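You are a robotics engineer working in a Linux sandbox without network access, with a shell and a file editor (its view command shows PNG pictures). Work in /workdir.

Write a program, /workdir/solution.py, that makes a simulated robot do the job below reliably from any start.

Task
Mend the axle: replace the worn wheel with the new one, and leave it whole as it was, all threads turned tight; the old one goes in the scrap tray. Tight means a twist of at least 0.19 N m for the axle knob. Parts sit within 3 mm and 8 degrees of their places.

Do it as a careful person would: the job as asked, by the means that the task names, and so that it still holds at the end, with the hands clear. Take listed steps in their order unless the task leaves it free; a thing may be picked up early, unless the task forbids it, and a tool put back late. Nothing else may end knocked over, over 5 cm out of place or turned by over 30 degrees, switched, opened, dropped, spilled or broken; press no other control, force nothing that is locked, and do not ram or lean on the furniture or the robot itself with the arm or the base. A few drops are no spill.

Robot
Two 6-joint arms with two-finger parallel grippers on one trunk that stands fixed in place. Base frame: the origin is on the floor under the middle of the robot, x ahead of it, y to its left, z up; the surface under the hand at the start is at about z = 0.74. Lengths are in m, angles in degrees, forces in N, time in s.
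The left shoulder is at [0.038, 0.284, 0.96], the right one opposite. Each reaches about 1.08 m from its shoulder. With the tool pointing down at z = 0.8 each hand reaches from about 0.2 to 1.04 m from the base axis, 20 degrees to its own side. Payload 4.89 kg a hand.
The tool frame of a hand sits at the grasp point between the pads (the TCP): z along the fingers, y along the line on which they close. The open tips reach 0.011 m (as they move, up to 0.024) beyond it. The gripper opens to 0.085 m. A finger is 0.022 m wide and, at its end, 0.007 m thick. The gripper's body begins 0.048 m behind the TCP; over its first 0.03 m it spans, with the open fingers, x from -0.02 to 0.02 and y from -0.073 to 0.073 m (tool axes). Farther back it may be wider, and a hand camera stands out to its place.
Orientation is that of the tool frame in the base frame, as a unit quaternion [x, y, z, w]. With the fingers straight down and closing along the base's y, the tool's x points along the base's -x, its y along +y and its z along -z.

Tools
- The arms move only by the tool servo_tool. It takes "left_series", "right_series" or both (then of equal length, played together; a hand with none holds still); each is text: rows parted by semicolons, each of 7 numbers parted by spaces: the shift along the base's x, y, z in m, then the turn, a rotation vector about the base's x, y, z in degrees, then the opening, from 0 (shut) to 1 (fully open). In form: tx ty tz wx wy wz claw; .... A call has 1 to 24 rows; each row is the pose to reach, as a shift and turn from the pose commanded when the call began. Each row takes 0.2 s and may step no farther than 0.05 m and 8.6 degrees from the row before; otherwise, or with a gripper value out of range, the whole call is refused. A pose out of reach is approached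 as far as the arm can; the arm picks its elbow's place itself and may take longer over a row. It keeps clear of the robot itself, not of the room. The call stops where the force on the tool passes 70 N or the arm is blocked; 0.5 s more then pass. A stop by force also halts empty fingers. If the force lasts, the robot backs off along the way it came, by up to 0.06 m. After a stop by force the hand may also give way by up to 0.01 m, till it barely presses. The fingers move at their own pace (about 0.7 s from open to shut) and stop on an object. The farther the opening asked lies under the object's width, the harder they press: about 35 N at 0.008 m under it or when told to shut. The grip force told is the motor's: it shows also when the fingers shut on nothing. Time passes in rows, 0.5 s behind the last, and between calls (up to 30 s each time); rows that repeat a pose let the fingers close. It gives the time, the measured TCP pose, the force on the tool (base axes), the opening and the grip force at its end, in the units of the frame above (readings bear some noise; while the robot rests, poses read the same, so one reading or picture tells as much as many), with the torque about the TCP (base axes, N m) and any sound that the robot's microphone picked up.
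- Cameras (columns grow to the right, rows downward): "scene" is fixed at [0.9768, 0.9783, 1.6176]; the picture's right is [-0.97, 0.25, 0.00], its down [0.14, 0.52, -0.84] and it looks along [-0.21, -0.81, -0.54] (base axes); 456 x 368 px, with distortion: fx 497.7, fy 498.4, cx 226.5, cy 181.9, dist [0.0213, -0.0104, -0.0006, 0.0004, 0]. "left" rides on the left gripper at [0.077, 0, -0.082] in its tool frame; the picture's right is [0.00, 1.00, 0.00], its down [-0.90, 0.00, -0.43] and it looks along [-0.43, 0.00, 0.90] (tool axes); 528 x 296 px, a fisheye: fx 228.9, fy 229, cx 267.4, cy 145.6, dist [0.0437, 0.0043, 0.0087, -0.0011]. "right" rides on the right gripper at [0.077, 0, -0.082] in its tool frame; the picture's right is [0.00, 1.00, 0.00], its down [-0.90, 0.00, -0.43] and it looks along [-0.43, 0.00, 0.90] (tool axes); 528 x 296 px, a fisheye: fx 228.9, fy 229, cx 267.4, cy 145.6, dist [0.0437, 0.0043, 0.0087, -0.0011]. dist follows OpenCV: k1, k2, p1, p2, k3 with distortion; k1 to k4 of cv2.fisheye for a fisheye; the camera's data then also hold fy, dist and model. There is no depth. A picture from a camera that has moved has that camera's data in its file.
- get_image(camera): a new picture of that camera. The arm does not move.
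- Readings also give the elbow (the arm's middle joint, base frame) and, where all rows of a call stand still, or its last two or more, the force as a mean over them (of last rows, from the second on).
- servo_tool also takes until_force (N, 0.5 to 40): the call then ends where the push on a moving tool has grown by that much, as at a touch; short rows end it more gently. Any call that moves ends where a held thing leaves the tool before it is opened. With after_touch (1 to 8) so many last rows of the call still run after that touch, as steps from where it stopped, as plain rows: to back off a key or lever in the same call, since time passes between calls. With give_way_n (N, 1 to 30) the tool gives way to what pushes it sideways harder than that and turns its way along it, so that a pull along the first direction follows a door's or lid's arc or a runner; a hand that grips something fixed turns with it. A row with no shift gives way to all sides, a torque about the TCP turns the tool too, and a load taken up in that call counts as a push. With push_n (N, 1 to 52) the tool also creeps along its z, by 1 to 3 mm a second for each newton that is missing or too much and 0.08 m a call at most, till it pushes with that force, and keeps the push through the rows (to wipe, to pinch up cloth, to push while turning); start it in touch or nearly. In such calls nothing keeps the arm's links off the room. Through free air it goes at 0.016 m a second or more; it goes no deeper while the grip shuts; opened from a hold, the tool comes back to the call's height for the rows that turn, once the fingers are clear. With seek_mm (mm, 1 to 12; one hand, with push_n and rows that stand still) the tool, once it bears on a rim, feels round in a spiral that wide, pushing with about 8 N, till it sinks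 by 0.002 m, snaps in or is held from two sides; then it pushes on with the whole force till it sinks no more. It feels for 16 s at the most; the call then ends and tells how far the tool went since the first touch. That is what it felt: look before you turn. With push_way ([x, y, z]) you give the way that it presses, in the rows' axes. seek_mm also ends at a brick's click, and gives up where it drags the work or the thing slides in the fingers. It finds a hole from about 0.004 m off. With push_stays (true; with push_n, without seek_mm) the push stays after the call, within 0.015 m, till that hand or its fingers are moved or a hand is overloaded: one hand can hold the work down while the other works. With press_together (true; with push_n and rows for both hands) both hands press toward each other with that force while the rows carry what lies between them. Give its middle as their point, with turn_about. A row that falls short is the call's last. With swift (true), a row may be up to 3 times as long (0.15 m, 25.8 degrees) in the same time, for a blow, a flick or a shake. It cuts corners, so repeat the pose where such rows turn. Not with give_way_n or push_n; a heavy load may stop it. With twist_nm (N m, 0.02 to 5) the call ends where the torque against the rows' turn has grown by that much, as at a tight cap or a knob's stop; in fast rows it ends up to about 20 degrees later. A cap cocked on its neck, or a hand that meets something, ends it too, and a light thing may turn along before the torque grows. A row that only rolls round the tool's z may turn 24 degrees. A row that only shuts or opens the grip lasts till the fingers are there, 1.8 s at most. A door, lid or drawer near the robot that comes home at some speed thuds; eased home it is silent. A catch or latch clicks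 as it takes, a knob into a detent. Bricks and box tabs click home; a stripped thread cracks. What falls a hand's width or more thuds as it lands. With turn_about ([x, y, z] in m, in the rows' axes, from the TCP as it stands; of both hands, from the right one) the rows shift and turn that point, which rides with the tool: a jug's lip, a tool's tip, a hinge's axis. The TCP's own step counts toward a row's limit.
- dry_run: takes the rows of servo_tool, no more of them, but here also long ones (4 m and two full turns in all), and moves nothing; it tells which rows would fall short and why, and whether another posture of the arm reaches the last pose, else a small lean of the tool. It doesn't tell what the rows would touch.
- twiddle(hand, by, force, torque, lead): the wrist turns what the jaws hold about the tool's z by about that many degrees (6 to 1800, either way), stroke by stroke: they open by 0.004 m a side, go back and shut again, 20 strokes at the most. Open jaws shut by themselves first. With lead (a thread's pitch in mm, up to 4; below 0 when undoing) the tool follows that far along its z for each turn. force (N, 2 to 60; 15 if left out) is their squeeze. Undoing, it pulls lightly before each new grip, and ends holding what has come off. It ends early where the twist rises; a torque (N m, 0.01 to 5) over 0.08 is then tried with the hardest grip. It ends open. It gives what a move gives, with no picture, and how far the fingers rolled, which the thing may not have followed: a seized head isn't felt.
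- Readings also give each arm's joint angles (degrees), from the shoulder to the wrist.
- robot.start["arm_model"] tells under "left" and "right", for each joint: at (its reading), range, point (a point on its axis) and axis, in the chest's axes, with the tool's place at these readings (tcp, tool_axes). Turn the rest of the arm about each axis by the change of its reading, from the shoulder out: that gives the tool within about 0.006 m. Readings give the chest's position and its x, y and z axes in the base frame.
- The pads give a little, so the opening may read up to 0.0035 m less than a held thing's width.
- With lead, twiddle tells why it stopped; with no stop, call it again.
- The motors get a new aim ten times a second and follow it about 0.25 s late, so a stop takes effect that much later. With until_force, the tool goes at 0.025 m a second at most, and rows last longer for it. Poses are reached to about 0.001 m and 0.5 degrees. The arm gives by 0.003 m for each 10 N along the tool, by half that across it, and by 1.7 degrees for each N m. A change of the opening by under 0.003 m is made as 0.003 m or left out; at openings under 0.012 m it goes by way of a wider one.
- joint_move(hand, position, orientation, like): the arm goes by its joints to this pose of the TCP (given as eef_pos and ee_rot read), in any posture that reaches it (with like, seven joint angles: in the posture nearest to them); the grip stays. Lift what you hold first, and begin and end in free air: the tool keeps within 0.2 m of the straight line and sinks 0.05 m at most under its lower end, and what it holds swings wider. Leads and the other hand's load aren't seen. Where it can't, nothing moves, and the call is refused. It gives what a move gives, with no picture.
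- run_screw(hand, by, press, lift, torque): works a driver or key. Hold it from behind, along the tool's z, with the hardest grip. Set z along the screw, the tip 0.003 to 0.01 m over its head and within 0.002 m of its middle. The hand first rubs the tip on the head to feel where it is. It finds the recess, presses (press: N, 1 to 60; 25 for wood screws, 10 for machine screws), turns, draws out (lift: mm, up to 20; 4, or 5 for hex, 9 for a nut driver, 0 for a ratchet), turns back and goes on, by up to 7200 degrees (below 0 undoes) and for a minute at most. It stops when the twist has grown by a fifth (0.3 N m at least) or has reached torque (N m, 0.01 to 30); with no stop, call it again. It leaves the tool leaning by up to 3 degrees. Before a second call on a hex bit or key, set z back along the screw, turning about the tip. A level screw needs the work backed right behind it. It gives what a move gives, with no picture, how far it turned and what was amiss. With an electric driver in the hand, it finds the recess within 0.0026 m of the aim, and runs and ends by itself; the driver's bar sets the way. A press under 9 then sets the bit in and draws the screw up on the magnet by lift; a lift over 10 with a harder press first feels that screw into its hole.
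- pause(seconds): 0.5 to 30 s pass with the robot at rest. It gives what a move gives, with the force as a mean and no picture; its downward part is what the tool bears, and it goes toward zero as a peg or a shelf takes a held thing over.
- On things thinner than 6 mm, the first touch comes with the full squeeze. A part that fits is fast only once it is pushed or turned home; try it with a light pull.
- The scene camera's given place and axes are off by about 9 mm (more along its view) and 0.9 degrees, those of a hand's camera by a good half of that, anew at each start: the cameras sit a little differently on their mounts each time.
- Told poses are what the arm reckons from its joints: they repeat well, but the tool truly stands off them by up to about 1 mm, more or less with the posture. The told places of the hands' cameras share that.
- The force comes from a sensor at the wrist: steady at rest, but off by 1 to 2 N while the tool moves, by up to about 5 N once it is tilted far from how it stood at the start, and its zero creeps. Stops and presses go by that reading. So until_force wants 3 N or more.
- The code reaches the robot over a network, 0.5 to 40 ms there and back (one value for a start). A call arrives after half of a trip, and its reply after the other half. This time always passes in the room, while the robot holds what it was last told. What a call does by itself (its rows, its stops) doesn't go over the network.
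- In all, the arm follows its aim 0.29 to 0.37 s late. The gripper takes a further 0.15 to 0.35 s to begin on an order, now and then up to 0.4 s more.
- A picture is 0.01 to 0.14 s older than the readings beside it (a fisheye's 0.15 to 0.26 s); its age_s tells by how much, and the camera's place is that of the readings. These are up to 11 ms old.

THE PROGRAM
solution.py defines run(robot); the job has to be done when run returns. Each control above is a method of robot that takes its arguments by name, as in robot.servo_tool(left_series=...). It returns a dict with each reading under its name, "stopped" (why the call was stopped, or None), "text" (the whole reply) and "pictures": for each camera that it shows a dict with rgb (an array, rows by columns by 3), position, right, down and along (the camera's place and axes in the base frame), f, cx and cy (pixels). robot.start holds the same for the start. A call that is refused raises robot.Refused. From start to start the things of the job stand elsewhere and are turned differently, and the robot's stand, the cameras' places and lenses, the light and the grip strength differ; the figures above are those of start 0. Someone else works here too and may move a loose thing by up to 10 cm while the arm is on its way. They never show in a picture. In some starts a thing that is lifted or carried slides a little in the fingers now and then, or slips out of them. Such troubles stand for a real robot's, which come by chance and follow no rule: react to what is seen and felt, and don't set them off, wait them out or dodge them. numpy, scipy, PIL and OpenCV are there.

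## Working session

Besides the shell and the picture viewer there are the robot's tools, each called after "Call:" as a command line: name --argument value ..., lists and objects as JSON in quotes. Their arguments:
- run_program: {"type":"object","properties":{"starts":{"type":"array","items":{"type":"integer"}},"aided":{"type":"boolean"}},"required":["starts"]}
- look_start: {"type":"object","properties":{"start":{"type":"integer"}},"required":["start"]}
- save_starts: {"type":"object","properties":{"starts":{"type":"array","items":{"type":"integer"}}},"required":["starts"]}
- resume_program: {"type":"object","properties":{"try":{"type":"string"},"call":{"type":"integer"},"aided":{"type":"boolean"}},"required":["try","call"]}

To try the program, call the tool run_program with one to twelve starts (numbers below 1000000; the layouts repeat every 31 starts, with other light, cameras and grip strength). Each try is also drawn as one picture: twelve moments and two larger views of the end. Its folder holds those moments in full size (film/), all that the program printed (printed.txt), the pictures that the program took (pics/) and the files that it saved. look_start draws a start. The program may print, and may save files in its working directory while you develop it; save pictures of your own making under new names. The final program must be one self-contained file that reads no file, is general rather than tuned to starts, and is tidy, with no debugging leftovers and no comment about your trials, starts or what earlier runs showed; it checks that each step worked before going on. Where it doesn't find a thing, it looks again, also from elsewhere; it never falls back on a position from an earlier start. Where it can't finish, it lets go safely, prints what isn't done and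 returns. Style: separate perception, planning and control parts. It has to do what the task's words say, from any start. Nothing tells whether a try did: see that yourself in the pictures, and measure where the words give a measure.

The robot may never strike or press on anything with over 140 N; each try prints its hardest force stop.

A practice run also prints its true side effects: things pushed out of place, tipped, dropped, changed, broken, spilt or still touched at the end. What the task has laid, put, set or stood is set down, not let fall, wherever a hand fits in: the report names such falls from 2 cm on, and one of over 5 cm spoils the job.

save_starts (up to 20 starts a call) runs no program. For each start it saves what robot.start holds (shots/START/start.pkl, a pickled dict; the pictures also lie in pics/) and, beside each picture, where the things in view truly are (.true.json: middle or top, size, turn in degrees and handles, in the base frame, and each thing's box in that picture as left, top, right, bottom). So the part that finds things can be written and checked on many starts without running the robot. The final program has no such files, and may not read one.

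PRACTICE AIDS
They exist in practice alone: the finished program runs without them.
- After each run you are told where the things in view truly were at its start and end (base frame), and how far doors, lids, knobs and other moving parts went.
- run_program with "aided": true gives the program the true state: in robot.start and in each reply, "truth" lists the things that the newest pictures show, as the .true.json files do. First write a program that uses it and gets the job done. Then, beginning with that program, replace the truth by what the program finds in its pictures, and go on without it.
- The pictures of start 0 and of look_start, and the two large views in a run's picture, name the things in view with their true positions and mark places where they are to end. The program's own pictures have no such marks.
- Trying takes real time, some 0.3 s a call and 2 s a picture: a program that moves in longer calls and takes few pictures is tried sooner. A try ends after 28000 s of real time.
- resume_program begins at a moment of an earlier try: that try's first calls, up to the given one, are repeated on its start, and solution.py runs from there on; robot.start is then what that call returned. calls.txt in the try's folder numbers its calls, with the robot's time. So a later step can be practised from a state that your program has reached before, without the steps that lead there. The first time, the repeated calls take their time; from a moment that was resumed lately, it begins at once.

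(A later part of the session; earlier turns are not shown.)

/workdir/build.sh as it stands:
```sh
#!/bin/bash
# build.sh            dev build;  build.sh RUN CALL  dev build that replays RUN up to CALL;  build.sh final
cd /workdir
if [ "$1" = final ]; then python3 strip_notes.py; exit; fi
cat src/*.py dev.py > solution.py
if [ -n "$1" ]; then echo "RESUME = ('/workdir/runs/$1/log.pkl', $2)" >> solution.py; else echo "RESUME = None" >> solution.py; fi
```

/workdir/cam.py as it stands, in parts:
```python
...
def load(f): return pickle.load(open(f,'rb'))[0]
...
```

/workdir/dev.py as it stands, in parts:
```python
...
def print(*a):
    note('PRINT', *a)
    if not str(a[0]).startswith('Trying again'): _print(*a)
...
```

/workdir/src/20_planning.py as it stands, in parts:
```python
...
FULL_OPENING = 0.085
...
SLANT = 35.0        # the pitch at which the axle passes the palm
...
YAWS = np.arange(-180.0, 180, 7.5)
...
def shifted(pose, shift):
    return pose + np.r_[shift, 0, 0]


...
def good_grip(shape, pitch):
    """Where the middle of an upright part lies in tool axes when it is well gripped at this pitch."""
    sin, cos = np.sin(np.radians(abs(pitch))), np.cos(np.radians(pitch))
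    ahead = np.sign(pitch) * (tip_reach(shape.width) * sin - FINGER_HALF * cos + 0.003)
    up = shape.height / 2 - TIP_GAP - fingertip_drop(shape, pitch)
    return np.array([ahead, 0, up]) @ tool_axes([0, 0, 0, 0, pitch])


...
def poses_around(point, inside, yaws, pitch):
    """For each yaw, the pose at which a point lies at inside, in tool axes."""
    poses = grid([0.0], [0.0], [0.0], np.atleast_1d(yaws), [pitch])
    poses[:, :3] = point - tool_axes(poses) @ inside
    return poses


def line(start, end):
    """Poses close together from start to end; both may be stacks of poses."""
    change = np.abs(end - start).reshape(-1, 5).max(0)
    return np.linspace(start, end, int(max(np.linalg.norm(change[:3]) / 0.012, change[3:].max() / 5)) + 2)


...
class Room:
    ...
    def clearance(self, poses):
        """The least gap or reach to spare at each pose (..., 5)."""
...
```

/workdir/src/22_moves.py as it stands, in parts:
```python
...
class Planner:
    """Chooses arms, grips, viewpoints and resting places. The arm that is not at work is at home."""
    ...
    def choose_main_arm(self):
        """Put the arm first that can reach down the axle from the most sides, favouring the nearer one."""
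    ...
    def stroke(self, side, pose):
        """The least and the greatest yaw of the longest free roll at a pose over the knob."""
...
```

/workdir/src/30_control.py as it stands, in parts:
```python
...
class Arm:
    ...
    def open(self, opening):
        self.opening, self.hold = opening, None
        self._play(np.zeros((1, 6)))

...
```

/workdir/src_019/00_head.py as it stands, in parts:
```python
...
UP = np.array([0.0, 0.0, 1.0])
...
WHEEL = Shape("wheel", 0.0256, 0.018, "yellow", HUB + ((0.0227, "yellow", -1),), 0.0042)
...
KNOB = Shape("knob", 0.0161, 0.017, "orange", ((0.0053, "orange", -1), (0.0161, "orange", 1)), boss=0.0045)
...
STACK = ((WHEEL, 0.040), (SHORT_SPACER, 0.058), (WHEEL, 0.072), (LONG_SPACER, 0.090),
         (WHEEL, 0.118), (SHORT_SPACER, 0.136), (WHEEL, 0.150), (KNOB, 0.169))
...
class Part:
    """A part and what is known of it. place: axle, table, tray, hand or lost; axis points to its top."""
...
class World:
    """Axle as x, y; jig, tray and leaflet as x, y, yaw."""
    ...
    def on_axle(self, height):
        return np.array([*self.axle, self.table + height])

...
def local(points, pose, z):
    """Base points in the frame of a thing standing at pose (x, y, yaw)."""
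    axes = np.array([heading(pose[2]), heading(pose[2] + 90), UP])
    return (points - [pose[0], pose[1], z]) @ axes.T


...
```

Call:
run_program --starts '[200,201,202,203,204,205,206,207,208,209,210,211]'

```text
start 200: the program ran to its end; ended at 677 s after 358 calls; force stops 0; side effects: none; picture: runs/020_start200/film.png
truly, at the start (base frame, m): wheel middle [0.7, 0.1, 0.789], turned -90.0 degrees; wheel middle [0.549, -0.022, 0.749], turned -8.0 degrees; long spacer middle [0.7, 0.1, 0.844], turned -90.0 degrees; wheel middle [0.7, 0.1, 0.867], turned -90.0 degrees; wheel middle [0.7, 0.1, 0.899], turned -90.0 degrees; axle knob middle [0.7, 0.1, 0.918], turned -90.0 degrees; worn wheel middle [0.7, 0.1, 0.821], turned -90.0 degrees; scrap tray top [0.788, -0.073, 0.744], turned -100.0 degrees
truly, at the end (base frame, m): wheel middle [0.7, 0.1, 0.789], turned -90.0 degrees; wheel middle [0.7, 0.1, 0.821], turned 6.0 degrees; long spacer middle [0.7, 0.1, 0.844], turned -84.0 degrees; wheel middle [0.7, 0.1, 0.867], turned -124.0 degrees; short spacer middle [0.7, 0.1, 0.883], turned -82.0 degrees; wheel middle [0.7, 0.1, 0.899], turned -90.0 degrees; axle knob middle [0.7, 0.1, 0.918], turned -14.0 degrees; worn wheel middle [0.779, -0.072, 0.753], turned -90.0 degrees; scrap tray top [0.788, -0.073, 0.744], turned -100.0 degrees
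The axle is mended and the worn wheel is in the scrap tray.

start 201: the program ran to its end; ended at 686 s after 356 calls; force stops 0; side effects: none; picture: runs/020_start201/film.png
truly, at the start (base frame, m): wheel middle [0.75, 0.15, 0.789], turned -90.0 degrees; short spacer middle [0.75, 0.15, 0.805], turned -90.0 degrees; wheel middle [0.639, 0.13, 0.749], turned 96.0 degrees; long spacer middle [0.75, 0.15, 0.844], turned -90.0 degrees; wheel middle [0.75, 0.15, 0.867], turned -90.0 degrees; short spacer middle [0.75, 0.15, 0.883], turned -90.0 degrees; wheel middle [0.75, 0.15, 0.899], turned -90.0 degrees; axle knob middle [0.75, 0.15, 0.918], turned -90.0 degrees; worn wheel middle [0.75, 0.15, 0.821], turned -90.0 degrees; scrap tray top [0.688, -0.053, 0.744], turned -51.0 degrees; scrap tray middle [0.688, -0.053, 0.755], turned -51.0 degrees
truly, at the end (base frame, m): wheel middle [0.75, 0.15, 0.789], turned -90.0 degrees; short spacer middle [0.75, 0.15, 0.805], turned -90.0 degrees; wheel middle [0.75, 0.15, 0.821], turned 103.0 degrees; long spacer middle [0.75, 0.15, 0.844], turned -90.0 degrees; wheel middle [0.75, 0.15, 0.867], turned -88.0 degrees; short spacer middle [0.751, 0.15, 0.883], turned -88.0 degrees; wheel middle [0.75, 0.15, 0.899], turned -89.0 degrees; axle knob middle [0.75, 0.15, 0.918], turned -11.0 degrees; worn wheel middle [0.698, -0.045, 0.753], turned -82.0 degrees; scrap tray top [0.688, -0.053, 0.744], turned -51.0 degrees
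The axle is mended and the worn wheel is in the scrap tray.

start 202: the program ran to its end; ended at 698 s after 359 calls; force stops 0; side effects: none; picture: runs/020_start202/film.png
truly, at the start (base frame, m): wheel middle [0.85, -0.15, 0.789], turned 90.0 degrees; wheel middle [0.883, 0.05, 0.749], turned 82.0 degrees; long spacer middle [0.85, -0.15, 0.844], turned 90.0 degrees; wheel middle [0.85, -0.15, 0.867], turned 90.0 degrees; wheel middle [0.85, -0.15, 0.899], turned 90.0 degrees; axle knob middle [0.85, -0.15, 0.918], turned 90.0 degrees; worn wheel middle [0.85, -0.15, 0.821], turned 90.0 degrees; scrap tray top [0.734, 0.155, 0.744], turned 79.0 degrees; axle leaflet middle [0.563, -0.191, 0.873], turned 94.0 degrees
truly, at the end (base frame, m): wheel middle [0.85, -0.15, 0.789], turned 90.0 degrees; wheel middle [0.851, -0.15, 0.821], turned 121.0 degrees; long spacer middle [0.85, -0.15, 0.844], turned 90.0 degrees; wheel middle [0.85, -0.149, 0.867], turned 90.0 degrees; short spacer middle [0.85, -0.149, 0.883], turned 61.0 degrees; wheel middle [0.851, -0.15, 0.899], turned 90.0 degrees; axle knob middle [0.85, -0.15, 0.918], turned 177.0 degrees; worn wheel middle [0.722, 0.161, 0.753], turned -112.0 degrees; scrap tray top [0.734, 0.155, 0.744], turned 79.0 degrees
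The axle is mended and the worn wheel is in the scrap tray.

start 203: the program ran to its end; ended at 696 s after 374 calls; force stops 0; side effects: none; picture: runs/020_start203/film.png
truly, at the start (base frame, m): wheel middle [0.8, 0.2, 0.789], turned -90.0 degrees; wheel middle [0.687, 0.21, 0.749], turned 90.0 degrees; long spacer middle [0.8, 0.2, 0.844], turned -90.0 degrees; wheel middle [0.8, 0.2, 0.867], turned -90.0 degrees; wheel middle [0.8, 0.2, 0.899], turned -90.0 degrees; axle knob middle [0.8, 0.2, 0.918], turned -90.0 degrees; worn wheel middle [0.8, 0.2, 0.821], turned -90.0 degrees; scrap tray top [0.73, -0.121, 0.744], turned -86.0 degrees
truly, at the end (base frame, m): wheel middle [0.8, 0.2, 0.789], turned -90.0 degrees; wheel middle [0.8, 0.2, 0.821], turned 90.0 degrees; long spacer middle [0.8, 0.2, 0.844], turned -89.0 degrees; wheel middle [0.8, 0.199, 0.867], turned -90.0 degrees; short spacer middle [0.8, 0.2, 0.883], turned -88.0 degrees; wheel middle [0.8, 0.2, 0.899], turned -85.0 degrees; axle knob middle [0.8, 0.2, 0.918], turned -1.0 degrees; worn wheel middle [0.744, -0.121, 0.753], turned -75.0 degrees; scrap tray top [0.73, -0.121, 0.744], turned -86.0 degrees
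Trying again: the wheel is not where it was
The axle is mended and the worn wheel is in the scrap tray.

start 204: the program ran to its end; ended at 688 s after 355 calls; force stops 0; side effects: none; picture: runs/020_start204/film.png
truly, at the start (base frame, m): wheel middle [0.85, -0.1, 0.789], turned 90.0 degrees; wheel middle [0.718, -0.017, 0.749], turned 114.0 degrees; long spacer middle [0.85, -0.1, 0.844], turned 90.0 degrees; wheel middle [0.85, -0.1, 0.867], turned 90.0 degrees; wheel middle [0.85, -0.1, 0.899], turned 90.0 degrees; axle knob middle [0.85, -0.1, 0.918], turned 90.0 degrees; worn wheel middle [0.85, -0.1, 0.821], turned 90.0 degrees; scrap tray top [0.825, 0.225, 0.744], turned 126.0 degrees; axle leaflet middle [0.521, -0.187, 0.873], turned 87.0 degrees
truly, at the end (base frame, m): wheel middle [0.85, -0.1, 0.789], turned 90.0 degrees; short spacer middle [0.85, -0.1, 0.805], turned 90.0 degrees; wheel middle [0.851, -0.1, 0.821], turned 17.0 degrees; long spacer middle [0.85, -0.1, 0.844], turned 83.0 degrees; wheel middle [0.85, -0.1, 0.867], turned 90.0 degrees; wheel middle [0.85, -0.1, 0.899], turned 90.0 degrees; axle knob middle [0.85, -0.1, 0.918], turned 175.0 degrees; worn wheel middle [0.838, 0.232, 0.753], turned 112.0 degrees; scrap tray top [0.825, 0.225, 0.744], turned 126.0 degrees
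The axle is mended and the worn wheel is in the scrap tray.

start 205: the program ran to its end; ended at 714 s after 366 calls; force stops 0; side effects: none; picture: runs/020_start205/film.png
truly, at the start (base frame, m): wheel middle [0.8, -0.1, 0.789], turned 90.0 degrees; wheel middle [0.903, 0.104, 0.749], turned -171.0 degrees; long spacer middle [0.8, -0.1, 0.844], turned 90.0 degrees; wheel middle [0.8, -0.1, 0.867], turned 90.0 degrees; wheel middle [0.8, -0.1, 0.899], turned 90.0 degrees; axle knob middle [0.8, -0.1, 0.918], turned 90.0 degrees; worn wheel middle [0.8, -0.1, 0.821], turned 90.0 degrees; scrap tray top [0.707, 0.166, 0.744], turned 81.0 degrees; axle leaflet middle [0.481, -0.085, 0.873], turned 87.0 degrees
truly, at the end (base frame, m): wheel middle [0.8, -0.1, 0.789], turned 90.0 degrees; wheel middle [0.8, -0.1, 0.821], turned -157.0 degrees; long spacer middle [0.8, -0.1, 0.844], turned 83.0 degrees; wheel middle [0.8, -0.1, 0.867], turned 158.0 degrees; short spacer middle [0.801, -0.1, 0.883], turned 82.0 degrees; wheel middle [0.801, -0.1, 0.899], turned 90.0 degrees; axle knob middle [0.8, -0.1, 0.918], turned 176.0 degrees; worn wheel middle [0.693, 0.167, 0.753], turned -150.0 degrees; scrap tray top [0.707, 0.166, 0.744], turned 81.0 degrees
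The axle is mended and the worn wheel is in the scrap tray.

start 206: the program ran to its end; ended at 652 s after 357 calls; force stops 0; side effects: none; picture: runs/020_start206/film.png
truly, at the start (base frame, m): wheel middle [0.7, 0.1, 0.789], turned -90.0 degrees; wheel middle [0.593, -0.002, 0.749], turned -56.0 degrees; long spacer middle [0.7, 0.1, 0.844], turned -90.0 degrees; wheel middle [0.7, 0.1, 0.867], turned -90.0 degrees; wheel middle [0.7, 0.1, 0.899], turned -90.0 degrees; axle knob middle [0.7, 0.1, 0.918], turned -90.0 degrees; worn wheel middle [0.7, 0.1, 0.821], turned -90.0 degrees; scrap tray top [0.776, -0.145, 0.744], turned -89.0 degrees; scrap tray middle [0.776, -0.145, 0.755], turned -89.0 degrees
truly, at the end (base frame, m): wheel middle [0.7, 0.1, 0.789], turned -90.0 degrees; wheel middle [0.7, 0.099, 0.821], turned -71.0 degrees; long spacer middle [0.7, 0.099, 0.844], turned -82.0 degrees; wheel middle [0.699, 0.1, 0.867], turned -85.0 degrees; short spacer middle [0.7, 0.099, 0.883], turned -82.0 degrees; wheel middle [0.7, 0.099, 0.899], turned -92.0 degrees; axle knob middle [0.7, 0.1, 0.918], turned -23.0 degrees; worn wheel middle [0.79, -0.146, 0.753], turned -76.0 degrees; scrap tray top [0.776, -0.145, 0.744], turned -89.0 degrees
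The axle is mended and the worn wheel is in the scrap tray.

start 207: the program ran to its end; ended at 739 s after 363 calls; force stops 0; side effects: none; picture: runs/020_start207/film.png
truly, at the start (base frame, m): wheel middle [0.85, 0.15, 0.789], turned -90.0 degrees; wheel middle [0.773, 0.015, 0.749], turned -170.0 degrees; long spacer middle [0.85, 0.15, 0.844], turned -90.0 degrees; wheel middle [0.85, 0.15, 0.867], turned -90.0 degrees; wheel middle [0.85, 0.15, 0.899], turned -90.0 degrees; axle knob middle [0.85, 0.15, 0.918], turned -90.0 degrees; worn wheel middle [0.85, 0.15, 0.821], turned -90.0 degrees; scrap tray top [0.958, -0.17, 0.744], turned -61.0 degrees
truly, at the end (base frame, m): wheel middle [0.85, 0.15, 0.789], turned -90.0 degrees; wheel middle [0.85, 0.15, 0.821], turned -162.0 degrees; long spacer middle [0.85, 0.15, 0.844], turned -91.0 degrees; wheel middle [0.849, 0.15, 0.867], turned -90.0 degrees; short spacer middle [0.85, 0.15, 0.883], turned -89.0 degrees; wheel middle [0.851, 0.15, 0.899], turned -89.0 degrees; axle knob middle [0.85, 0.15, 0.918], turned -6.0 degrees; worn wheel middle [0.969, -0.163, 0.753], turned -90.0 degrees; scrap tray top [0.958, -0.17, 0.744], turned -61.0 degrees
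The axle is mended and the worn wheel is in the scrap tray.

start 208: the program ran to its end; ended at 717 s after 359 calls; force stops 0; side effects: none; picture: runs/020_start208/film.png
truly, at the start (base frame, m): wheel middle [0.85, -0.15, 0.789], turned 90.0 degrees; wheel middle [0.84, 0.054, 0.749], turned 111.0 degrees; long spacer middle [0.85, -0.15, 0.844], turned 90.0 degrees; wheel middle [0.85, -0.15, 0.867], turned 90.0 degrees; wheel middle [0.85, -0.15, 0.899], turned 90.0 degrees; axle knob middle [0.85, -0.15, 0.918], turned 90.0 degrees; worn wheel middle [0.85, -0.15, 0.821], turned 90.0 degrees; scrap tray top [0.681, 0.124, 0.744], turned 71.0 degrees; axle leaflet middle [0.576, -0.241, 0.873], turned 72.0 degrees; scrap tray middle [0.681, 0.124, 0.755], turned 71.0 degrees
truly, at the end (base frame, m): wheel middle [0.85, -0.15, 0.789], turned 90.0 degrees; wheel middle [0.85, -0.15, 0.821], turned 112.0 degrees; long spacer middle [0.85, -0.15, 0.844], turned 88.0 degrees; wheel middle [0.85, -0.15, 0.867], turned 89.0 degrees; short spacer middle [0.85, -0.15, 0.883], turned 89.0 degrees; wheel middle [0.85, -0.15, 0.899], turned 90.0 degrees; axle knob middle [0.85, -0.15, 0.918], turned 178.0 degrees; worn wheel middle [0.669, 0.129, 0.753], turned 180.0 degrees; scrap tray top [0.681, 0.124, 0.744], turned 71.0 degrees
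The axle is mended and the worn wheel is in the scrap tray.

start 209: the program ran to its end; ended at 52 s after 28 calls; force stops 0; side effects: none; picture: runs/020_start209/film.png
truly, at the start (base frame, m): wheel middle [0.85, -0.1, 0.789], turned 90.0 degrees; short spacer middle [0.85, -0.1, 0.805], turned 90.0 degrees; wheel middle [0.895, 0.157, 0.749], turned 34.0 degrees; long spacer middle [0.85, -0.1, 0.844], turned 90.0 degrees; wheel middle [0.85, -0.1, 0.867], turned 90.0 degrees; short spacer middle [0.85, -0.1, 0.883], turned 90.0 degrees; wheel middle [0.85, -0.1, 0.899], turned 90.0 degrees; axle knob middle [0.85, -0.1, 0.918], turned 90.0 degrees; worn wheel middle [0.85, -0.1, 0.821], turned 90.0 degrees; scrap tray top [0.712, 0.177, 0.744], turned 65.0 degrees; axle leaflet middle [0.641, -0.186, 0.873], turned 109.0 degrees
truly, at the end (base frame, m): wheel middle [0.85, -0.1, 0.789], turned 90.0 degrees; short spacer middle [0.85, -0.1, 0.805], turned 90.0 degrees; wheel middle [0.895, 0.157, 0.749], turned 34.0 degrees; long spacer middle [0.85, -0.1, 0.844], turned 90.0 degrees; wheel middle [0.85, -0.1, 0.867], turned 90.0 degrees; short spacer middle [0.85, -0.1, 0.883], turned 90.0 degrees; wheel middle [0.85, -0.1, 0.899], turned 90.0 degrees; axle knob middle [0.85, -0.1, 0.918], turned 90.0 degrees; worn wheel middle [0.85, -0.1, 0.821], turned 90.0 degrees; scrap tray top [0.712, 0.177, 0.744], turned 65.0 degrees
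Trying again: the arm stopped on its way: None
Trying again: the arm stopped on its way: None
Trying again: the arm stopped on its way: None
Stopped at measuring the axle: it failed three times. Not done: measuring the axle, finding the wheels and the tray, undoing the knob, taking the axle apart, scrapping the worn wheel, putting the axle together, tightening the knob, checking the tray.

start 210: the program ran to its end; ended at 737 s after 380 calls; force stops 0; side effects: none; picture: runs/020_start210/film.png
truly, at the start (base frame, m): wheel middle [0.6, 0.1, 0.789], turned -90.0 degrees; wheel middle [0.639, -0.077, 0.749], turned -174.0 degrees; wheel middle [0.6, 0.1, 0.867], turned -90.0 degrees; wheel middle [0.6, 0.1, 0.899], turned -90.0 degrees; axle knob middle [0.6, 0.1, 0.918], turned -90.0 degrees; worn wheel middle [0.6, 0.1, 0.821], turned -90.0 degrees; scrap tray top [0.456, -0.084, 0.744], turned -167.0 degrees; scrap tray middle [0.456, -0.084, 0.755], turned -167.0 degrees
truly, at the end (base frame, m): wheel middle [0.6, 0.1, 0.789], turned -90.0 degrees; wheel middle [0.6, 0.1, 0.821], turned 126.0 degrees; long spacer middle [0.6, 0.1, 0.844], turned -82.0 degrees; wheel middle [0.6, 0.1, 0.867], turned -92.0 degrees; short spacer middle [0.6, 0.1, 0.883], turned -81.0 degrees; wheel middle [0.6, 0.1, 0.899], turned -93.0 degrees; axle knob middle [0.6, 0.1, 0.918], turned -5.0 degrees; worn wheel middle [0.46, -0.097, 0.753], turned -113.0 degrees; scrap tray top [0.456, -0.084, 0.744], turned -167.0 degrees
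Trying again: the wheel did not come up: stopped in row 10 (left hand): the held thing left the tool; the commanded pose is now the measured one
The axle is mended and the worn wheel is in the scrap tray.

start 211: the program ran to its end; ended at 690 s after 360 calls; force stops 0; side effects: none; picture: runs/020_start211/film.png
truly, at the start (base frame, m): wheel middle [0.75, 0.15, 0.789], turned -90.0 degrees; wheel middle [0.635, 0.101, 0.749], turned 96.0 degrees; long spacer middle [0.75, 0.15, 0.844], turned -90.0 degrees; wheel middle [0.75, 0.15, 0.867], turned -90.0 degrees; wheel middle [0.75, 0.15, 0.899], turned -90.0 degrees; axle knob middle [0.75, 0.15, 0.918], turned -90.0 degrees; worn wheel middle [0.75, 0.15, 0.821], turned -90.0 degrees; scrap tray top [0.822, -0.107, 0.744], turned -114.0 degrees
truly, at the end (base frame, m): wheel middle [0.75, 0.15, 0.789], turned -90.0 degrees; wheel middle [0.75, 0.15, 0.821], turned 89.0 degrees; long spacer middle [0.749, 0.15, 0.844], turned -77.0 degrees; wheel middle [0.75, 0.15, 0.867], turned -88.0 degrees; short spacer middle [0.75, 0.15, 0.883], turned -88.0 degrees; wheel middle [0.75, 0.15, 0.899], turned -90.0 degrees; axle knob middle [0.75, 0.15, 0.918], turned -13.0 degrees; worn wheel middle [0.824, -0.107, 0.753], turned -104.0 degrees; scrap tray top [0.822, -0.107, 0.744], turned -114.0 degrees
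The axle is mended and the worn wheel is in the scrap tray.
```

```bash
cd /workdir && ls runs/020_start209 runs/020_start209/pics && cut -c1-400 runs/020_start209/calls.txt
```

```text
runs/020_start209:
calls.txt
film
film.png
pics
printed.txt
solution.py

runs/020_start209/pics:
000_left.json
000_left.png
000_right.json
000_right.png
000_scene.json
000_scene.png
007_left.json
007_left.png
010_left.json
010_left.png
016_left.json
016_left.png
020_left.json
020_left.png
026_left.json
026_left.png
030_left.json
030_left.png
1 2.7 s servo_tool
2 5.2 s servo_tool
3 13.6 s servo_tool
4 14.6 s pause
5 14.6 s get_image
6 17.3 s servo_tool
7 18.3 s pause
8 18.3 s get_image
9 20.9 s servo_tool
10 22.8 s servo_tool
11 24.1 s servo_tool
12 25.1 s pause
13 25.2 s get_image
14 28.9 s servo_tool
15 29.9 s pause
16 29.9 s get_image
17 32.2 s servo_tool
18 33.9 s servo_tool
19 35.9 s servo_tool
20 36.9 s pause
21 36.9 s get_image
22 40.6 s servo_tool
23 41.6 s pause
24 41.6 s get_image
25 44.6 s servo_tool
26 46.5 s servo_tool
27 47.3 s servo_tool
28 51.9 s servo_tool
```

View /workdir/runs/020_start209/film.png

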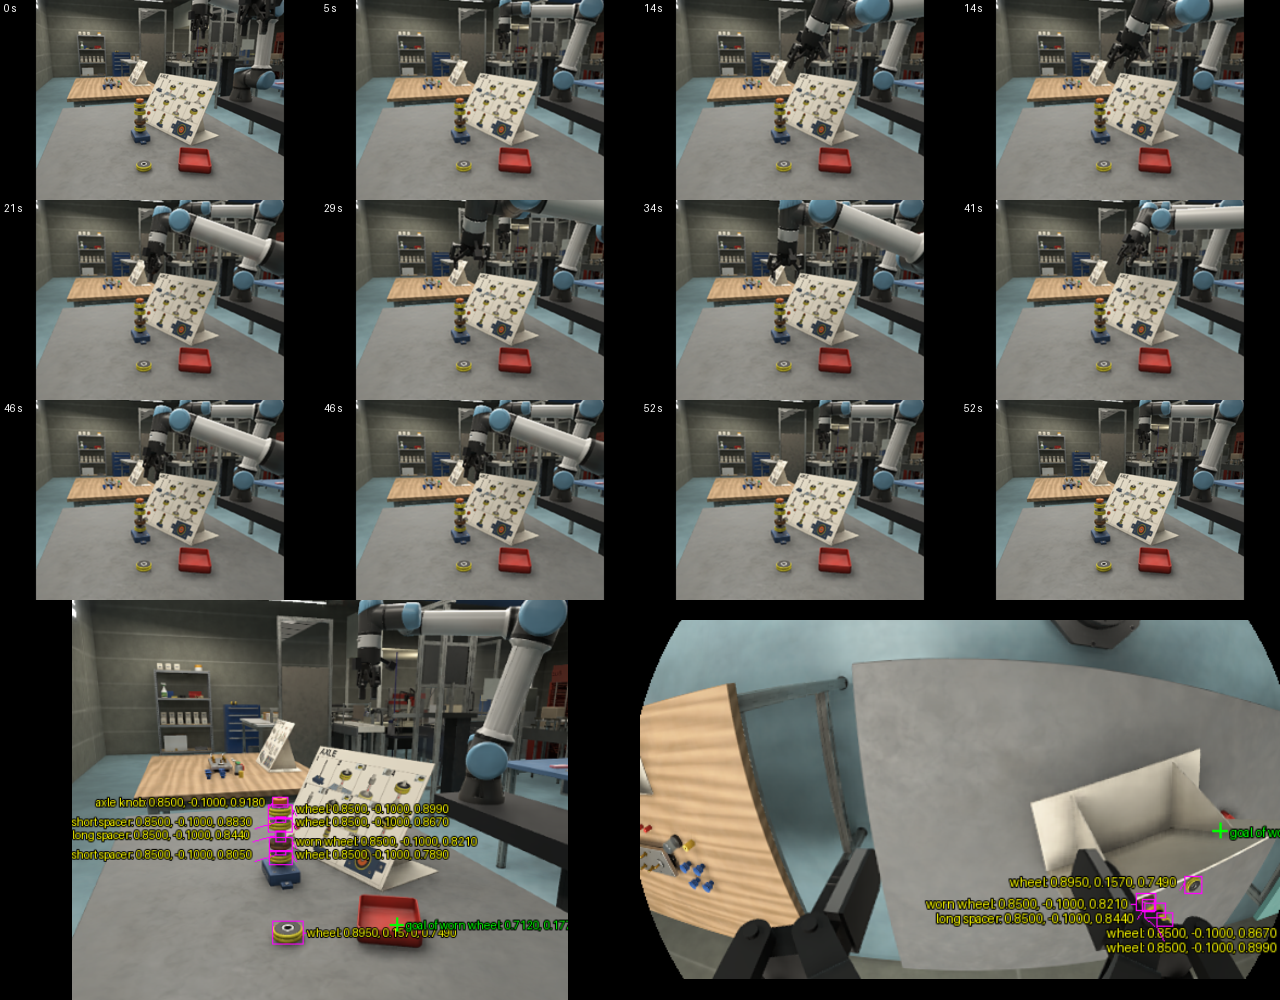

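```bash
cd /workdir && ./build.sh && echo built
```

```text
built
```

Call:
run_program --starts '[209]' --aided true

```text
start 209: the program ran to its end; ended at 50 s after 28 calls; force stops 0; side effects: none; picture: runs/021_start209/film.png
truly, at the start (base frame, m): wheel middle [0.85, -0.1, 0.789], turned 90.0 degrees; short spacer middle [0.85, -0.1, 0.805], turned 90.0 degrees; wheel middle [0.895, 0.157, 0.749], turned 34.0 degrees; long spacer middle [0.85, -0.1, 0.844], turned 90.0 degrees; wheel middle [0.85, -0.1, 0.867], turned 90.0 degrees; short spacer middle [0.85, -0.1, 0.883], turned 90.0 degrees; wheel middle [0.85, -0.1, 0.899], turned 90.0 degrees; axle knob middle [0.85, -0.1, 0.918], turned 90.0 degrees; worn wheel middle [0.85, -0.1, 0.821], turned 90.0 degrees; scrap tray top [0.712, 0.177, 0.744], turned 65.0 degrees; axle leaflet middle [0.641, -0.186, 0.873], turned 109.0 degrees
truly, at the end (base frame, m): wheel middle [0.85, -0.1, 0.789], turned 90.0 degrees; short spacer middle [0.85, -0.1, 0.805], turned 90.0 degrees; wheel middle [0.895, 0.157, 0.749], turned 34.0 degrees; long spacer middle [0.85, -0.1, 0.844], turned 90.0 degrees; wheel middle [0.85, -0.1, 0.867], turned 90.0 degrees; short spacer middle [0.85, -0.1, 0.883], turned 90.0 degrees; wheel middle [0.85, -0.1, 0.899], turned 90.0 degrees; axle knob middle [0.85, -0.1, 0.918], turned 90.0 degrees; worn wheel middle [0.85, -0.1, 0.821], turned 90.0 degrees; scrap tray top [0.712, 0.177, 0.744], turned 65.0 degrees
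Stopped at measuring the axle: it failed three times. Not done: measuring the axle, finding the wheels and the tray, undoing the knob, taking the axle apart, scrapping the worn wheel, putting the axle together, tightening the knob, checking the tray.
real 61 s, sim 50 s, calls 28
```

```bash
cd /workdir && cat runs/021_start209/notes.txt | cut -c1-200; python3 - <<'EOF'
import pickle, numpy as np
np.set_printoptions(precision=4, suppress=True, linewidth=200)
l = pickle.load(open('runs/021_start209/log.pkl','rb'))
for n,(name,kw,r) in enumerate(l[:13]):
    if 'left_eef_pos' in r:
        print(n, name, np.array(r['left_eef_pos']), r['left_joint angles'], {k:(v.split(';')[-1] if isinstance(v,str) else v) for k,v in kw.items()})
print(l[9][2]['text'])
EOF
```

```text
   0     0 STEP finding the axle
   2     5 STEP measuring the axle
   8    18 knob (([0.8413 -0.0937 0.9175], [0 0 1], 0.9227), ([0.8415 -0.1073 0.9175], [0 0 1], 0.9625))
   9    20 PRINT Trying again: the arm stopped on its way: None
  16    29 knob (([0.8417 -0.1071 0.9175], [0 0 1], 0.9668), ([0.8457 -0.0902 0.9175], [0 0 1], 0.8976))
  17    32 PRINT Trying again: the arm stopped on its way: None
  24    40 knob (([0.8457 -0.0901 0.9175], [0 0 1], 0.9011), ([0.8412 -0.1072 0.9175], [0 0 1], 0.9617))
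  25    43 PRINT Trying again: the arm stopped on its way: None
  28    50 PRINT Stopped at measuring the axle: it failed three times. Not done: measuring the axle, finding the wheels and the tray, undoing the knob, taking the axle
0 start [0.5268 0.1908 1.2022] [11.2, 2.0, 0.0, 79.2, 81.3, 90.0, 11.2] {}
1 servo_tool [0.4499 0.5459 1.1504] [-37.1, -14.2, 0.0, 101.2, 86.9, 89.8, -37.1] {'left_series': ' -0.07680 0.35507 -0.05220 0.00000 0.00000 -0.00000 1.00000'}
2 servo_tool [0.45   0.546  1.1503] [-37.0, -14.2, 0.0, 101.2, 87.0, 90.0, -37.0] {'right_series': ' -0.06820 -0.33223 -0.05350 0.00000 0.00000 -0.00000 1.00000'}
3 servo_tool [0.7962 0.0115 1.0807] [13.9, 35.6, 0.0, 61.9, 119.1, 69.3, -42.1] {'left_series': ' 0.34644 -0.53430 -0.06969 -15.43000 -27.19404 -58.52254 1.00000'}
4 pause [0.7966 0.0117 1.0805] [13.8, 35.6, 0.0, 62.0, 119.4, 69.1, -42.1] {'seconds': 0.5}
6 servo_tool [ 0.7413 -0.1207  1.0807] [35.8, 46.1, 0.0, 43.7, 109.8, 112.7, 46.8] {'left_series': ' -0.05492 -0.13206 0.00021 -0.28114 -0.06983 74.91689 1.00000'}
7 pause [ 0.7414 -0.1206  1.0806] [35.8, 46.1, 0.0, 43.7, 109.8, 112.7, 46.8] {'seconds': 0.5}
9 servo_tool [ 0.7986 -0.1082  1.0247] [29.4, 69.0, 0.0, 1.3, 79.5, 98.8, 43.8] {'left_series': ' 0.10001 0.02012 -0.09536 -7.68204 28.90555 -0.02684 0.00000'}
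10 servo_tool [ 0.7989 -0.1075  1.0245] [29.4, 68.6, 0.0, 2.0, 79.9, 98.8, 43.7] {'left_series': '0.00000 0.00000 0.00000 0.00000 0.00000 0.00000 1.00000'}
11 servo_tool [ 0.7284 -0.1305  1.0804] [36.9, 45.8, 0.0, 44.1, 109.3, 113.1, 47.9] {'left_series': ' -0.07081 -0.02335 0.05621 4.52858 -16.65903 -0.02129 1.00000'}
12 pause [ 0.7281 -0.1308  1.0807] [36.9, 45.8, 0.0, 44.0, 109.2, 113.2, 48.0] {'seconds': 0.5}
t: 20.5
left_eef_pos: [0.7986, -0.1082, 1.0247]
left_ee_rot: [-0.13, 0.985, 0.014, 0.111]
left_ft_force: [-0.6, 0.2, -0.6]
left_wrist_torque: [-0.03, -0.11, 0.0]
left_width: 0.0
left_grasp_force: 26.6
left_joint angles: [29.4, 69.0, 0.0, 1.3, 79.5, 98.8, 43.8]
left_elbow: [0.4019, 0.219, 1.1129]
left hand out of reach, approached as far as the arm can: row 3 (row 3: joint 3 at its end (1 is at the shoulder); short by 0.024 m and 5.0 degrees)
right_eef_pos: [0.4496, -0.5458, 1.1496]
right_ee_rot: [0.0, 1.0, 0.0, 0.0]
right_ft_force: [-0.2, 0.6, -0.2]
right_wrist_torque: [-0.08, -0.02, -0.01]
right_width: 0.0851
right_grasp_force: 0.0
right_joint angles: [-37.0, -14.2, 0.0, 101.4, 87.1, 90.0, -37.0]
right_elbow: [-0.0192, -0.3519, 1.372]
left joints allow a turn about the tool's z of: [210.0, -130.0]
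chest position: [0.0001, -0.0001, 0.9601]
chest axes: [[1.0, 0.0, 0.0], [0.0, 1.0, 0.0], [0.0, 0.0, 1.0]]
```

```bash
cd /workdir && cat t_plan2.py; cat lab.py | head -60; ls shots | head -40; cat shots/0/pics/*scene.true.json | head -c 2500
```

```text
import pickle,glob,time,sys
exec(''.join(open(f).read() for f in sorted(glob.glob('src/[012]*.py'))))
Ls=pickle.load(open('layouts.pkl','rb'))
def world(l):
    w=World(axle=np.array(l['axle']),jig=np.r_[l['axle'],0],tray=np.array(l['tray']),leaflet=np.array(l['leaflet']))
    w.parts=[Part(s,z,'axle',w.on_axle(z+s.height/2)) for s,z in STACK]+[Part(WHEEL,0.072,'table',np.array(l['wheel']))]
    w.parts[2].shape=WORN_WHEEL
    return w
ims=[]
for i in list(Ls)[int(sys.argv[1])::2]:
    s=pickle.load(open(f'shots/{i}/start.pkl','rb')); w=world(Ls[i]); P=Planner(w,s); t0=time.time()
    P.choose_main_arm(); P.spots=bare_table([View(p) for p in s['pictures'].values()],w)
    pose={sd:P.linkages[sd].home for sd in P.sides}; out=[]
    ps=w.parts; log=[]; last=P.sides[0]; total=0; top=0; over=0; n=0; seq=''
    for part,goal in [(p,'table') for p in ps[7:2:-1]]+[(ps[2],'tray'),(ps[8],'axle')]+[(p,'axle') for p in ps[3:8]]:
        while part.place!=goal:
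            try: m=P.next_move(part,goal)
            except Mishap as e: out.append('FAIL '+str(e)); part.place=goal; break
            sh=part.shape; a=shifted(m.pose,P.rise(part.place,part.centre,sh)*UP)
            part.place='hand'; r=P.release(m.side,m.hold,m.place,m.spot); c=m.hold.centre(r)
            R=P.room(m.side,opening=sh.width,hold=m.hold).route(a,shifted(r,P.rise(m.place,c,sh)*UP))
            part.place=m.place; part.centre=c; n+=1; seq+=(m.side[0] if m.side==P.sides[0] else m.side[0].upper())
            if R is None: out.append('NOROUTE'); continue
            path=np.array([m.hold.centre(p) for x,y in zip([a]+R,R) for p in line(x,y)]); log.append((sh,m.side,path))
            if sh.radius>.02:
                d=np.linalg.norm(np.diff(path,axis=0),axis=1); total+=d.sum(); top=max(top,path[:,2].max()-.74)
                over+=d[leaflet_distance(lift(path[1:,:2],.741),w)<.03].sum()
    print('%2d'%i,P.sides[0][0],'moves',n,seq,'wheel path %.2f top %.2f over leaflet %.2f'%(total,top,over),*out,'%.0fs'%(time.time()-t0),flush=True)
    im=np.full((350,300,3),255,np.uint8); px=lambda p:(int((p[0]-.2)*280),int((.62-p[1])*280))
    for q in P.spots: cv2.circle(im,px(q),0,(190,190,190),-1)
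    for pose,h in ((w.tray,TRAY_HALF),(w.jig,JIG_HALF),(w.leaflet,(.21,.0965))):
        cv2.polylines(im,[np.array([px(q) for q in placed(np.array([[1,1,0],[1,-1,0],[-1,-1,0],[-1,1,0]])*[*h,0],pose,0)])],True,(0,0,0))
    for sh,sd,path in log:
        col={'yellow':(0,170,200),'brown':(20,60,130),'grey':(150,150,150),'orange':(0,100,255)}[sh.colour]
        cv2.polylines(im,[np.array([px(q) for q in path])],False,col); cv2.circle(im,px(path[-1]),int(sh.radius*280),col)
    cv2.putText(im,str(i),(3,14),0,.5,(0,120,0)); cv2.imwrite(f'v/plan{i}.png',im)
import pickle,glob,time,sys
exec(''.join(open(f).read() for f in sorted(glob.glob('src/[012]*.py'))))
np.set_printoptions(precision=4,suppress=True,linewidth=200)
SH={s.name:s for s in (WHEEL,WORN_WHEEL,SHORT_SPACER,LONG_SPACER,KNOB)}
def mkview(a):
    v=View(a[1],a[2],a[3]); v.pic=a[1]; return v
def mkworld(d):
    return World(**{k:v for k,v in d.items() if k!='parts'},parts=[mkpart(p) for p in d['parts']])
def mkpart(p): return Part(SH[p['shape']],p['seat'],p['place'],p['centre'],p['axis'])
def got(run,name): return [g for g in pickle.load(open(glob.glob(f'runs/{run}*/got.pkl')[0],'rb')) if g[0]==name]
def overlay(view,shape,c,a,sc=3,half=65,mask=True,txt=''):
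    u=np.round(view.project(c)).astype(int); im=view.pic['rgb'][:,:,::-1].copy()
    if mask: im[view.open<.5,0]=120
    im=np.pad(im,((half+200,half+200),(half+200,half+200),(0,0)))[u[1]+200:u[1]+200+2*half,u[0]+200:u[0]+200+2*half]
    im=cv2.resize(im,None,fx=sc,fy=sc,interpolation=cv2.INTER_CUBIC)
    for e in ring_edges(view,shape,c[None],a[None]):
        for q in (view.project(e[3][0])-u+half+0.5)*sc-0.5: cv2.circle(im,tuple(np.round(q*8).astype(int)),9,(255,0,255),-1,cv2.LINE_AA,3)
    cv2.putText(im,txt,(3,14),0,.5,(0,255,0)); return im
def sheet(ims,cols,f='v/a.png'):
    ims=list(ims)
    while len(ims)%cols: ims.append(ims[0]*0)
    cv2.imwrite(f,np.vstack([np.hstack(ims[k:k+cols]) for k in range(0,len(ims),cols)]))
0
1
10
11
12
13
14
15
16
17
18
19
2
20
21
22
23
24
25
26
27
28
29
3
30
4
5
6
7
8
9
{"time_s": 0.0, "things": [{"name": "wheel", "centre": [0.75, -0.15, 0.789], "size": [0.052, 0.051, 0.018], "yaw": 90.0, "tilt": 0, "foot_top_z": [0.78, 0.798], "box": [197, 201, 216, 214]}, {"name": "wheel", "centre": [0.705, -0.029, 0.749], "size": [0.052, 0.051, 0.018], "yaw": -11.0, "tilt": 0, "foot_top_z": [0.74, 0.758], "box": [223, 234, 243, 250]}, {"name": "long spacer", "centre": [0.75, -0.15, 0.844], "size": [0.022, 0.022, 0.028], "yaw": 90.0, "tilt": 0, "foot_top_z": [0.83, 0.858], "box": [202, 191, 210, 197]}, {"name": "wheel", "centre": [0.75, -0.15, 0.867], "size": [0.052, 0.051, 0.018], "yaw": 90.0, "tilt": 0, "foot_top_z": [0.858, 0.876], "box": [196, 179, 215, 191]}, {"name": "wheel", "centre": [0.75, -0.15, 0.899], "size": [0.052, 0.051, 0.018], "yaw": 90.0, "tilt": 0, "foot_top_z": [0.89, 0.908], "box": [196, 167, 215, 181]}, {"name": "axle knob", "centre": [0.75, -0.15, 0.918], "size": [0.034, 0.034, 0.017], "yaw": 90.0, "tilt": 0, "foot_top_z":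 [0.909, 0.926], "box": [199, 162, 211, 172]}, {"name": "worn wheel", "centre": [0.75, -0.15, 0.821], "size": [0.052, 0.051, 0.018], "yaw": 90.0, "tilt": 0, "foot_top_z": [0.812, 0.83], "box": [196, 191, 215, 205]}, {"name": "scrap tray", "top": [0.786, 0.145, 0.744], "size": [0.12, 0.1], "yaw": 28.0}, {"name": "axle leaflet", "centre": [0.5, -0.033, 0.873], "size": [0.42, 0.193, 0.265], "yaw": 106.0, "tilt": 0, "foot_top_z": [0.74, 1.005], "box": [235, 112, 392, 291]}]}
```

```bash
cd /workdir && python3 - <<'EOF'
import pickle, numpy as np, glob
np.set_printoptions(precision=3, suppress=True, linewidth=200)
exec(''.join(open(f).read() for f in sorted(glob.glob('src/[012]*.py'))))
Ls=pickle.load(open('layouts.pkl','rb'))
for i,l in Ls.items():
    s=pickle.load(open(f'shots/{i}/start.pkl','rb'))
    w=World(axle=np.array(l['axle']),jig=np.r_[l['axle'],0],tray=np.array(l['tray']),leaflet=np.array(l['leaflet']))
    w.parts=[Part(sh,z,'axle',w.on_axle(z+sh.height/2)) for sh,z in STACK]
    P=Planner(w,s); out=[]
    for side in ('left','right'):
        poses = poses_around(w.on_axle(0.08), good_grip(WHEEL, SLANT), YAWS, SLANT)
        room = P.room(side, FULL_OPENING, at_axle=True)
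        ways=np.sum(room.clearance(line(poses, shifted(poses, 0.14 * UP))).min(0) > 0.01)
        try:
            a,b=P.stroke(side,poses_around(w.parts[-1].centre,good_grip(KNOB,0),0,0)[0]); st=b-a
        except Mishap: st=0
        out.append((int(ways),int(st)))
    P.choose_main_arm()
    print(i,np.array(l['axle']),'leaf',np.array(l['leaflet']),local(w.on_axle(0),w.leaflet,.74)[:2],'tray',np.array(l['tray']),'wheel',np.array(l['wheel'])[:2],out,P.sides[0])
EOF
```

```text
0 [ 0.75 -0.15] leaf [  0.5    -0.033 106.   ] [-0.181 -0.208] tray [ 0.786  0.145 28.   ] wheel [ 0.705 -0.029] [(11, 0), (22, 320)] right
1 [ 0.85 -0.2 ] leaf [  0.553  -0.297 101.   ] [ 0.039 -0.31 ] tray [ 0.842  0.149 68.   ] wheel [ 0.957 -0.005] [(10, 0), (23, 320)] right
2 [ 0.85 -0.05] leaf [ 0.621 -0.016 89.   ] [-0.03 -0.23] tray [  0.833   0.244 121.   ] wheel [0.987 0.01 ] [(6, 0), (8, 320)] right
3 [0.8 0.1] leaf [  1.14   0.16 -81.  ] [ 0.006 -0.345] tray [   0.852   -0.075 -114.   ] wheel [0.682 0.001] [(31, 320), (22, 0)] left
4 [0.85 0.15] leaf [  1.271   0.128 -69.   ] [-0.171 -0.385] tray [  0.912  -0.144 -62.   ] wheel [0.701 0.07 ] [(28, 320), (14, 0)] left
5 [0.6 0.2] leaf [  0.841   0.137 -95.   ] [-0.042 -0.246] tray [  0.623  -0.121 -72.   ] wheel [0.476 0.061] [(43, 320), (29, 320)] left
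6 [0.8 0.1] leaf [  1.111   0.108 -84.   ] [-0.025 -0.31 ] tray [  0.726  -0.111 -91.   ] wheel [0.895 0.045] [(31, 320), (22, 0)] left
7 [0.6 0.1] leaf [  0.955   0.159 -67.   ] [-0.084 -0.35 ] tray [   0.606   -0.103 -174.   ] wheel [ 0.378 -0.012] [(43, 320), (37, 320)] left
8 [ 0.85 -0.1 ] leaf [ 0.602 -0.096 87.   ] [ 0.009 -0.248] tray [ 0.839  0.214 77.   ] wheel [0.882 0.063] [(6, 0), (13, 320)] right
9 [0.85 0.05] leaf [  1.2     0.108 -90.   ] [ 0.058 -0.35 ] tray [  0.671  -0.148 -86.   ] wheel [ 0.922 -0.076] [(25, 320), (21, 0)] left
10 [0.65 0.15] leaf [  1.077   0.175 -69.   ] [-0.13  -0.408] tray [  0.669  -0.124 -98.   ] wheel [ 0.48  -0.009] [(43, 320), (29, 320)] left
11 [0.75 0.15] leaf [  1.07    0.177 -88.   ] [ 0.016 -0.321] tray [  0.86   -0.183 -80.   ] wheel [ 0.705 -0.121] [(38, 320), (23, 0)] left
12 [0.65 0.15] leaf [   0.947    0.077 -105.   ] [ 0.006 -0.306] tray [ 0.561 -0.084 -9.   ] wheel [0.556 0.146] [(43, 320), (29, 320)] left
13 [0.75 0.05] leaf [   1.045    0.089 -102.   ] [ 0.099 -0.28 ] tray [ 0.803 -0.13  -2.   ] wheel [0.638 0.   ] [(32, 320), (28, 320)] left
14 [0.7 0.1] leaf [  0.986   0.029 -93.   ] [-0.056 -0.289] tray [   0.788   -0.073 -100.   ] wheel [ 0.549 -0.022] [(43, 320), (29, 320)] left
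15 [0.75 0.15] leaf [  0.998   0.158 -95.   ] [ 0.03  -0.246] tray [  0.688  -0.053 -51.   ] wheel [0.639 0.13 ] [(38, 320), (23, 0)] left
16 [ 0.85 -0.15] leaf [ 0.563 -0.191 94.   ] [ 0.021 -0.289] tray [ 0.734  0.155 79.   ] wheel [0.883 0.05 ] [(14, 0), (19, 320)] right
17 [0.8 0.2] leaf [  1.056   0.299 -70.   ] [ 0.005 -0.274] tray [  0.73   -0.121 -86.   ] wheel [0.687 0.21 ] [(35, 320), (15, 0)] left
18 [ 0.85 -0.1 ] leaf [ 0.521 -0.187 87.   ] [ 0.104 -0.324] tray [  0.825   0.225 126.   ] wheel [ 0.718 -0.017] [(18, 0), (26, 320)] right
19 [ 0.8 -0.1] leaf [ 0.481 -0.085 87.   ] [ 0.002 -0.319] tray [ 0.707  0.166 81.   ] wheel [0.903 0.104] [(22, 0), (31, 320)] right
20 [0.7 0.1] leaf [   0.985    0.062 -104.   ] [ 0.032 -0.286] tray [  0.776  -0.145 -89.   ] wheel [ 0.593 -0.002] [(43, 320), (29, 320)] left
21 [0.85 0.15] leaf [  1.195   0.242 -86.   ] [ 0.068 -0.351] tray [  0.958  -0.17  -61.   ] wheel [0.773 0.015] [(28, 320), (14, 0)] left
22 [ 0.85 -0.15] leaf [ 0.576 -0.241 72.   ] [ 0.171 -0.232] tray [ 0.681  0.124 71.   ] wheel [0.84  0.054] [(3, 0), (14, 320)] right
23 [ 0.85 -0.1 ] leaf [  0.641  -0.186 109.   ] [ 0.013 -0.226] tray [ 0.712  0.177 65.   ] wheel [0.895 0.157] [(9, 0), (6, 320)] right
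24 [0.6 0.1] leaf [   0.878    0.207 -104.   ] [ 0.171 -0.244] tray [   0.456   -0.084 -167.   ] wheel [ 0.639 -0.077] [(43, 320), (37, 320)] left
25 [0.75 0.15] leaf [  1.074   0.155 -91.   ] [ 0.011 -0.324] tray [   0.822   -0.108 -114.   ] wheel [0.635 0.101] [(38, 320), (23, 0)] left
26 [0.65 0.15] leaf [  0.892   0.11  -88.   ] [-0.048 -0.24 ] tray [   0.455   -0.107 -106.   ] wheel [0.539 0.067] [(43, 320), (29, 320)] left
27 [0.7 0.1] leaf [   0.921    0.289 -102.   ] [ 0.231 -0.177] tray [   0.638   -0.213 -106.   ] wheel [ 0.643 -0.026] [(39, 320), (29, 320)] left
28 [ 0.8 -0.2] leaf [ 0.549 -0.241 81.   ] [ 0.08  -0.241] tray [ 0.879  0.088 94.   ] wheel [ 0.918 -0.168] [(4, 0), (21, 320)] right
29 [ 0.85 -0.15] leaf [ 0.607 -0.111 97.   ] [-0.068 -0.236] tray [ 0.86   0.141 54.   ] wheel [ 0.94  -0.068] [(5, 0), (13, 320)] right
30 [0.6 0.1] leaf [   0.894    0.225 -102.   ] [ 0.183 -0.262] tray [  0.729  -0.146 -83.   ] wheel [ 0.551 -0.032] [(43, 320), (37, 320)] left
```

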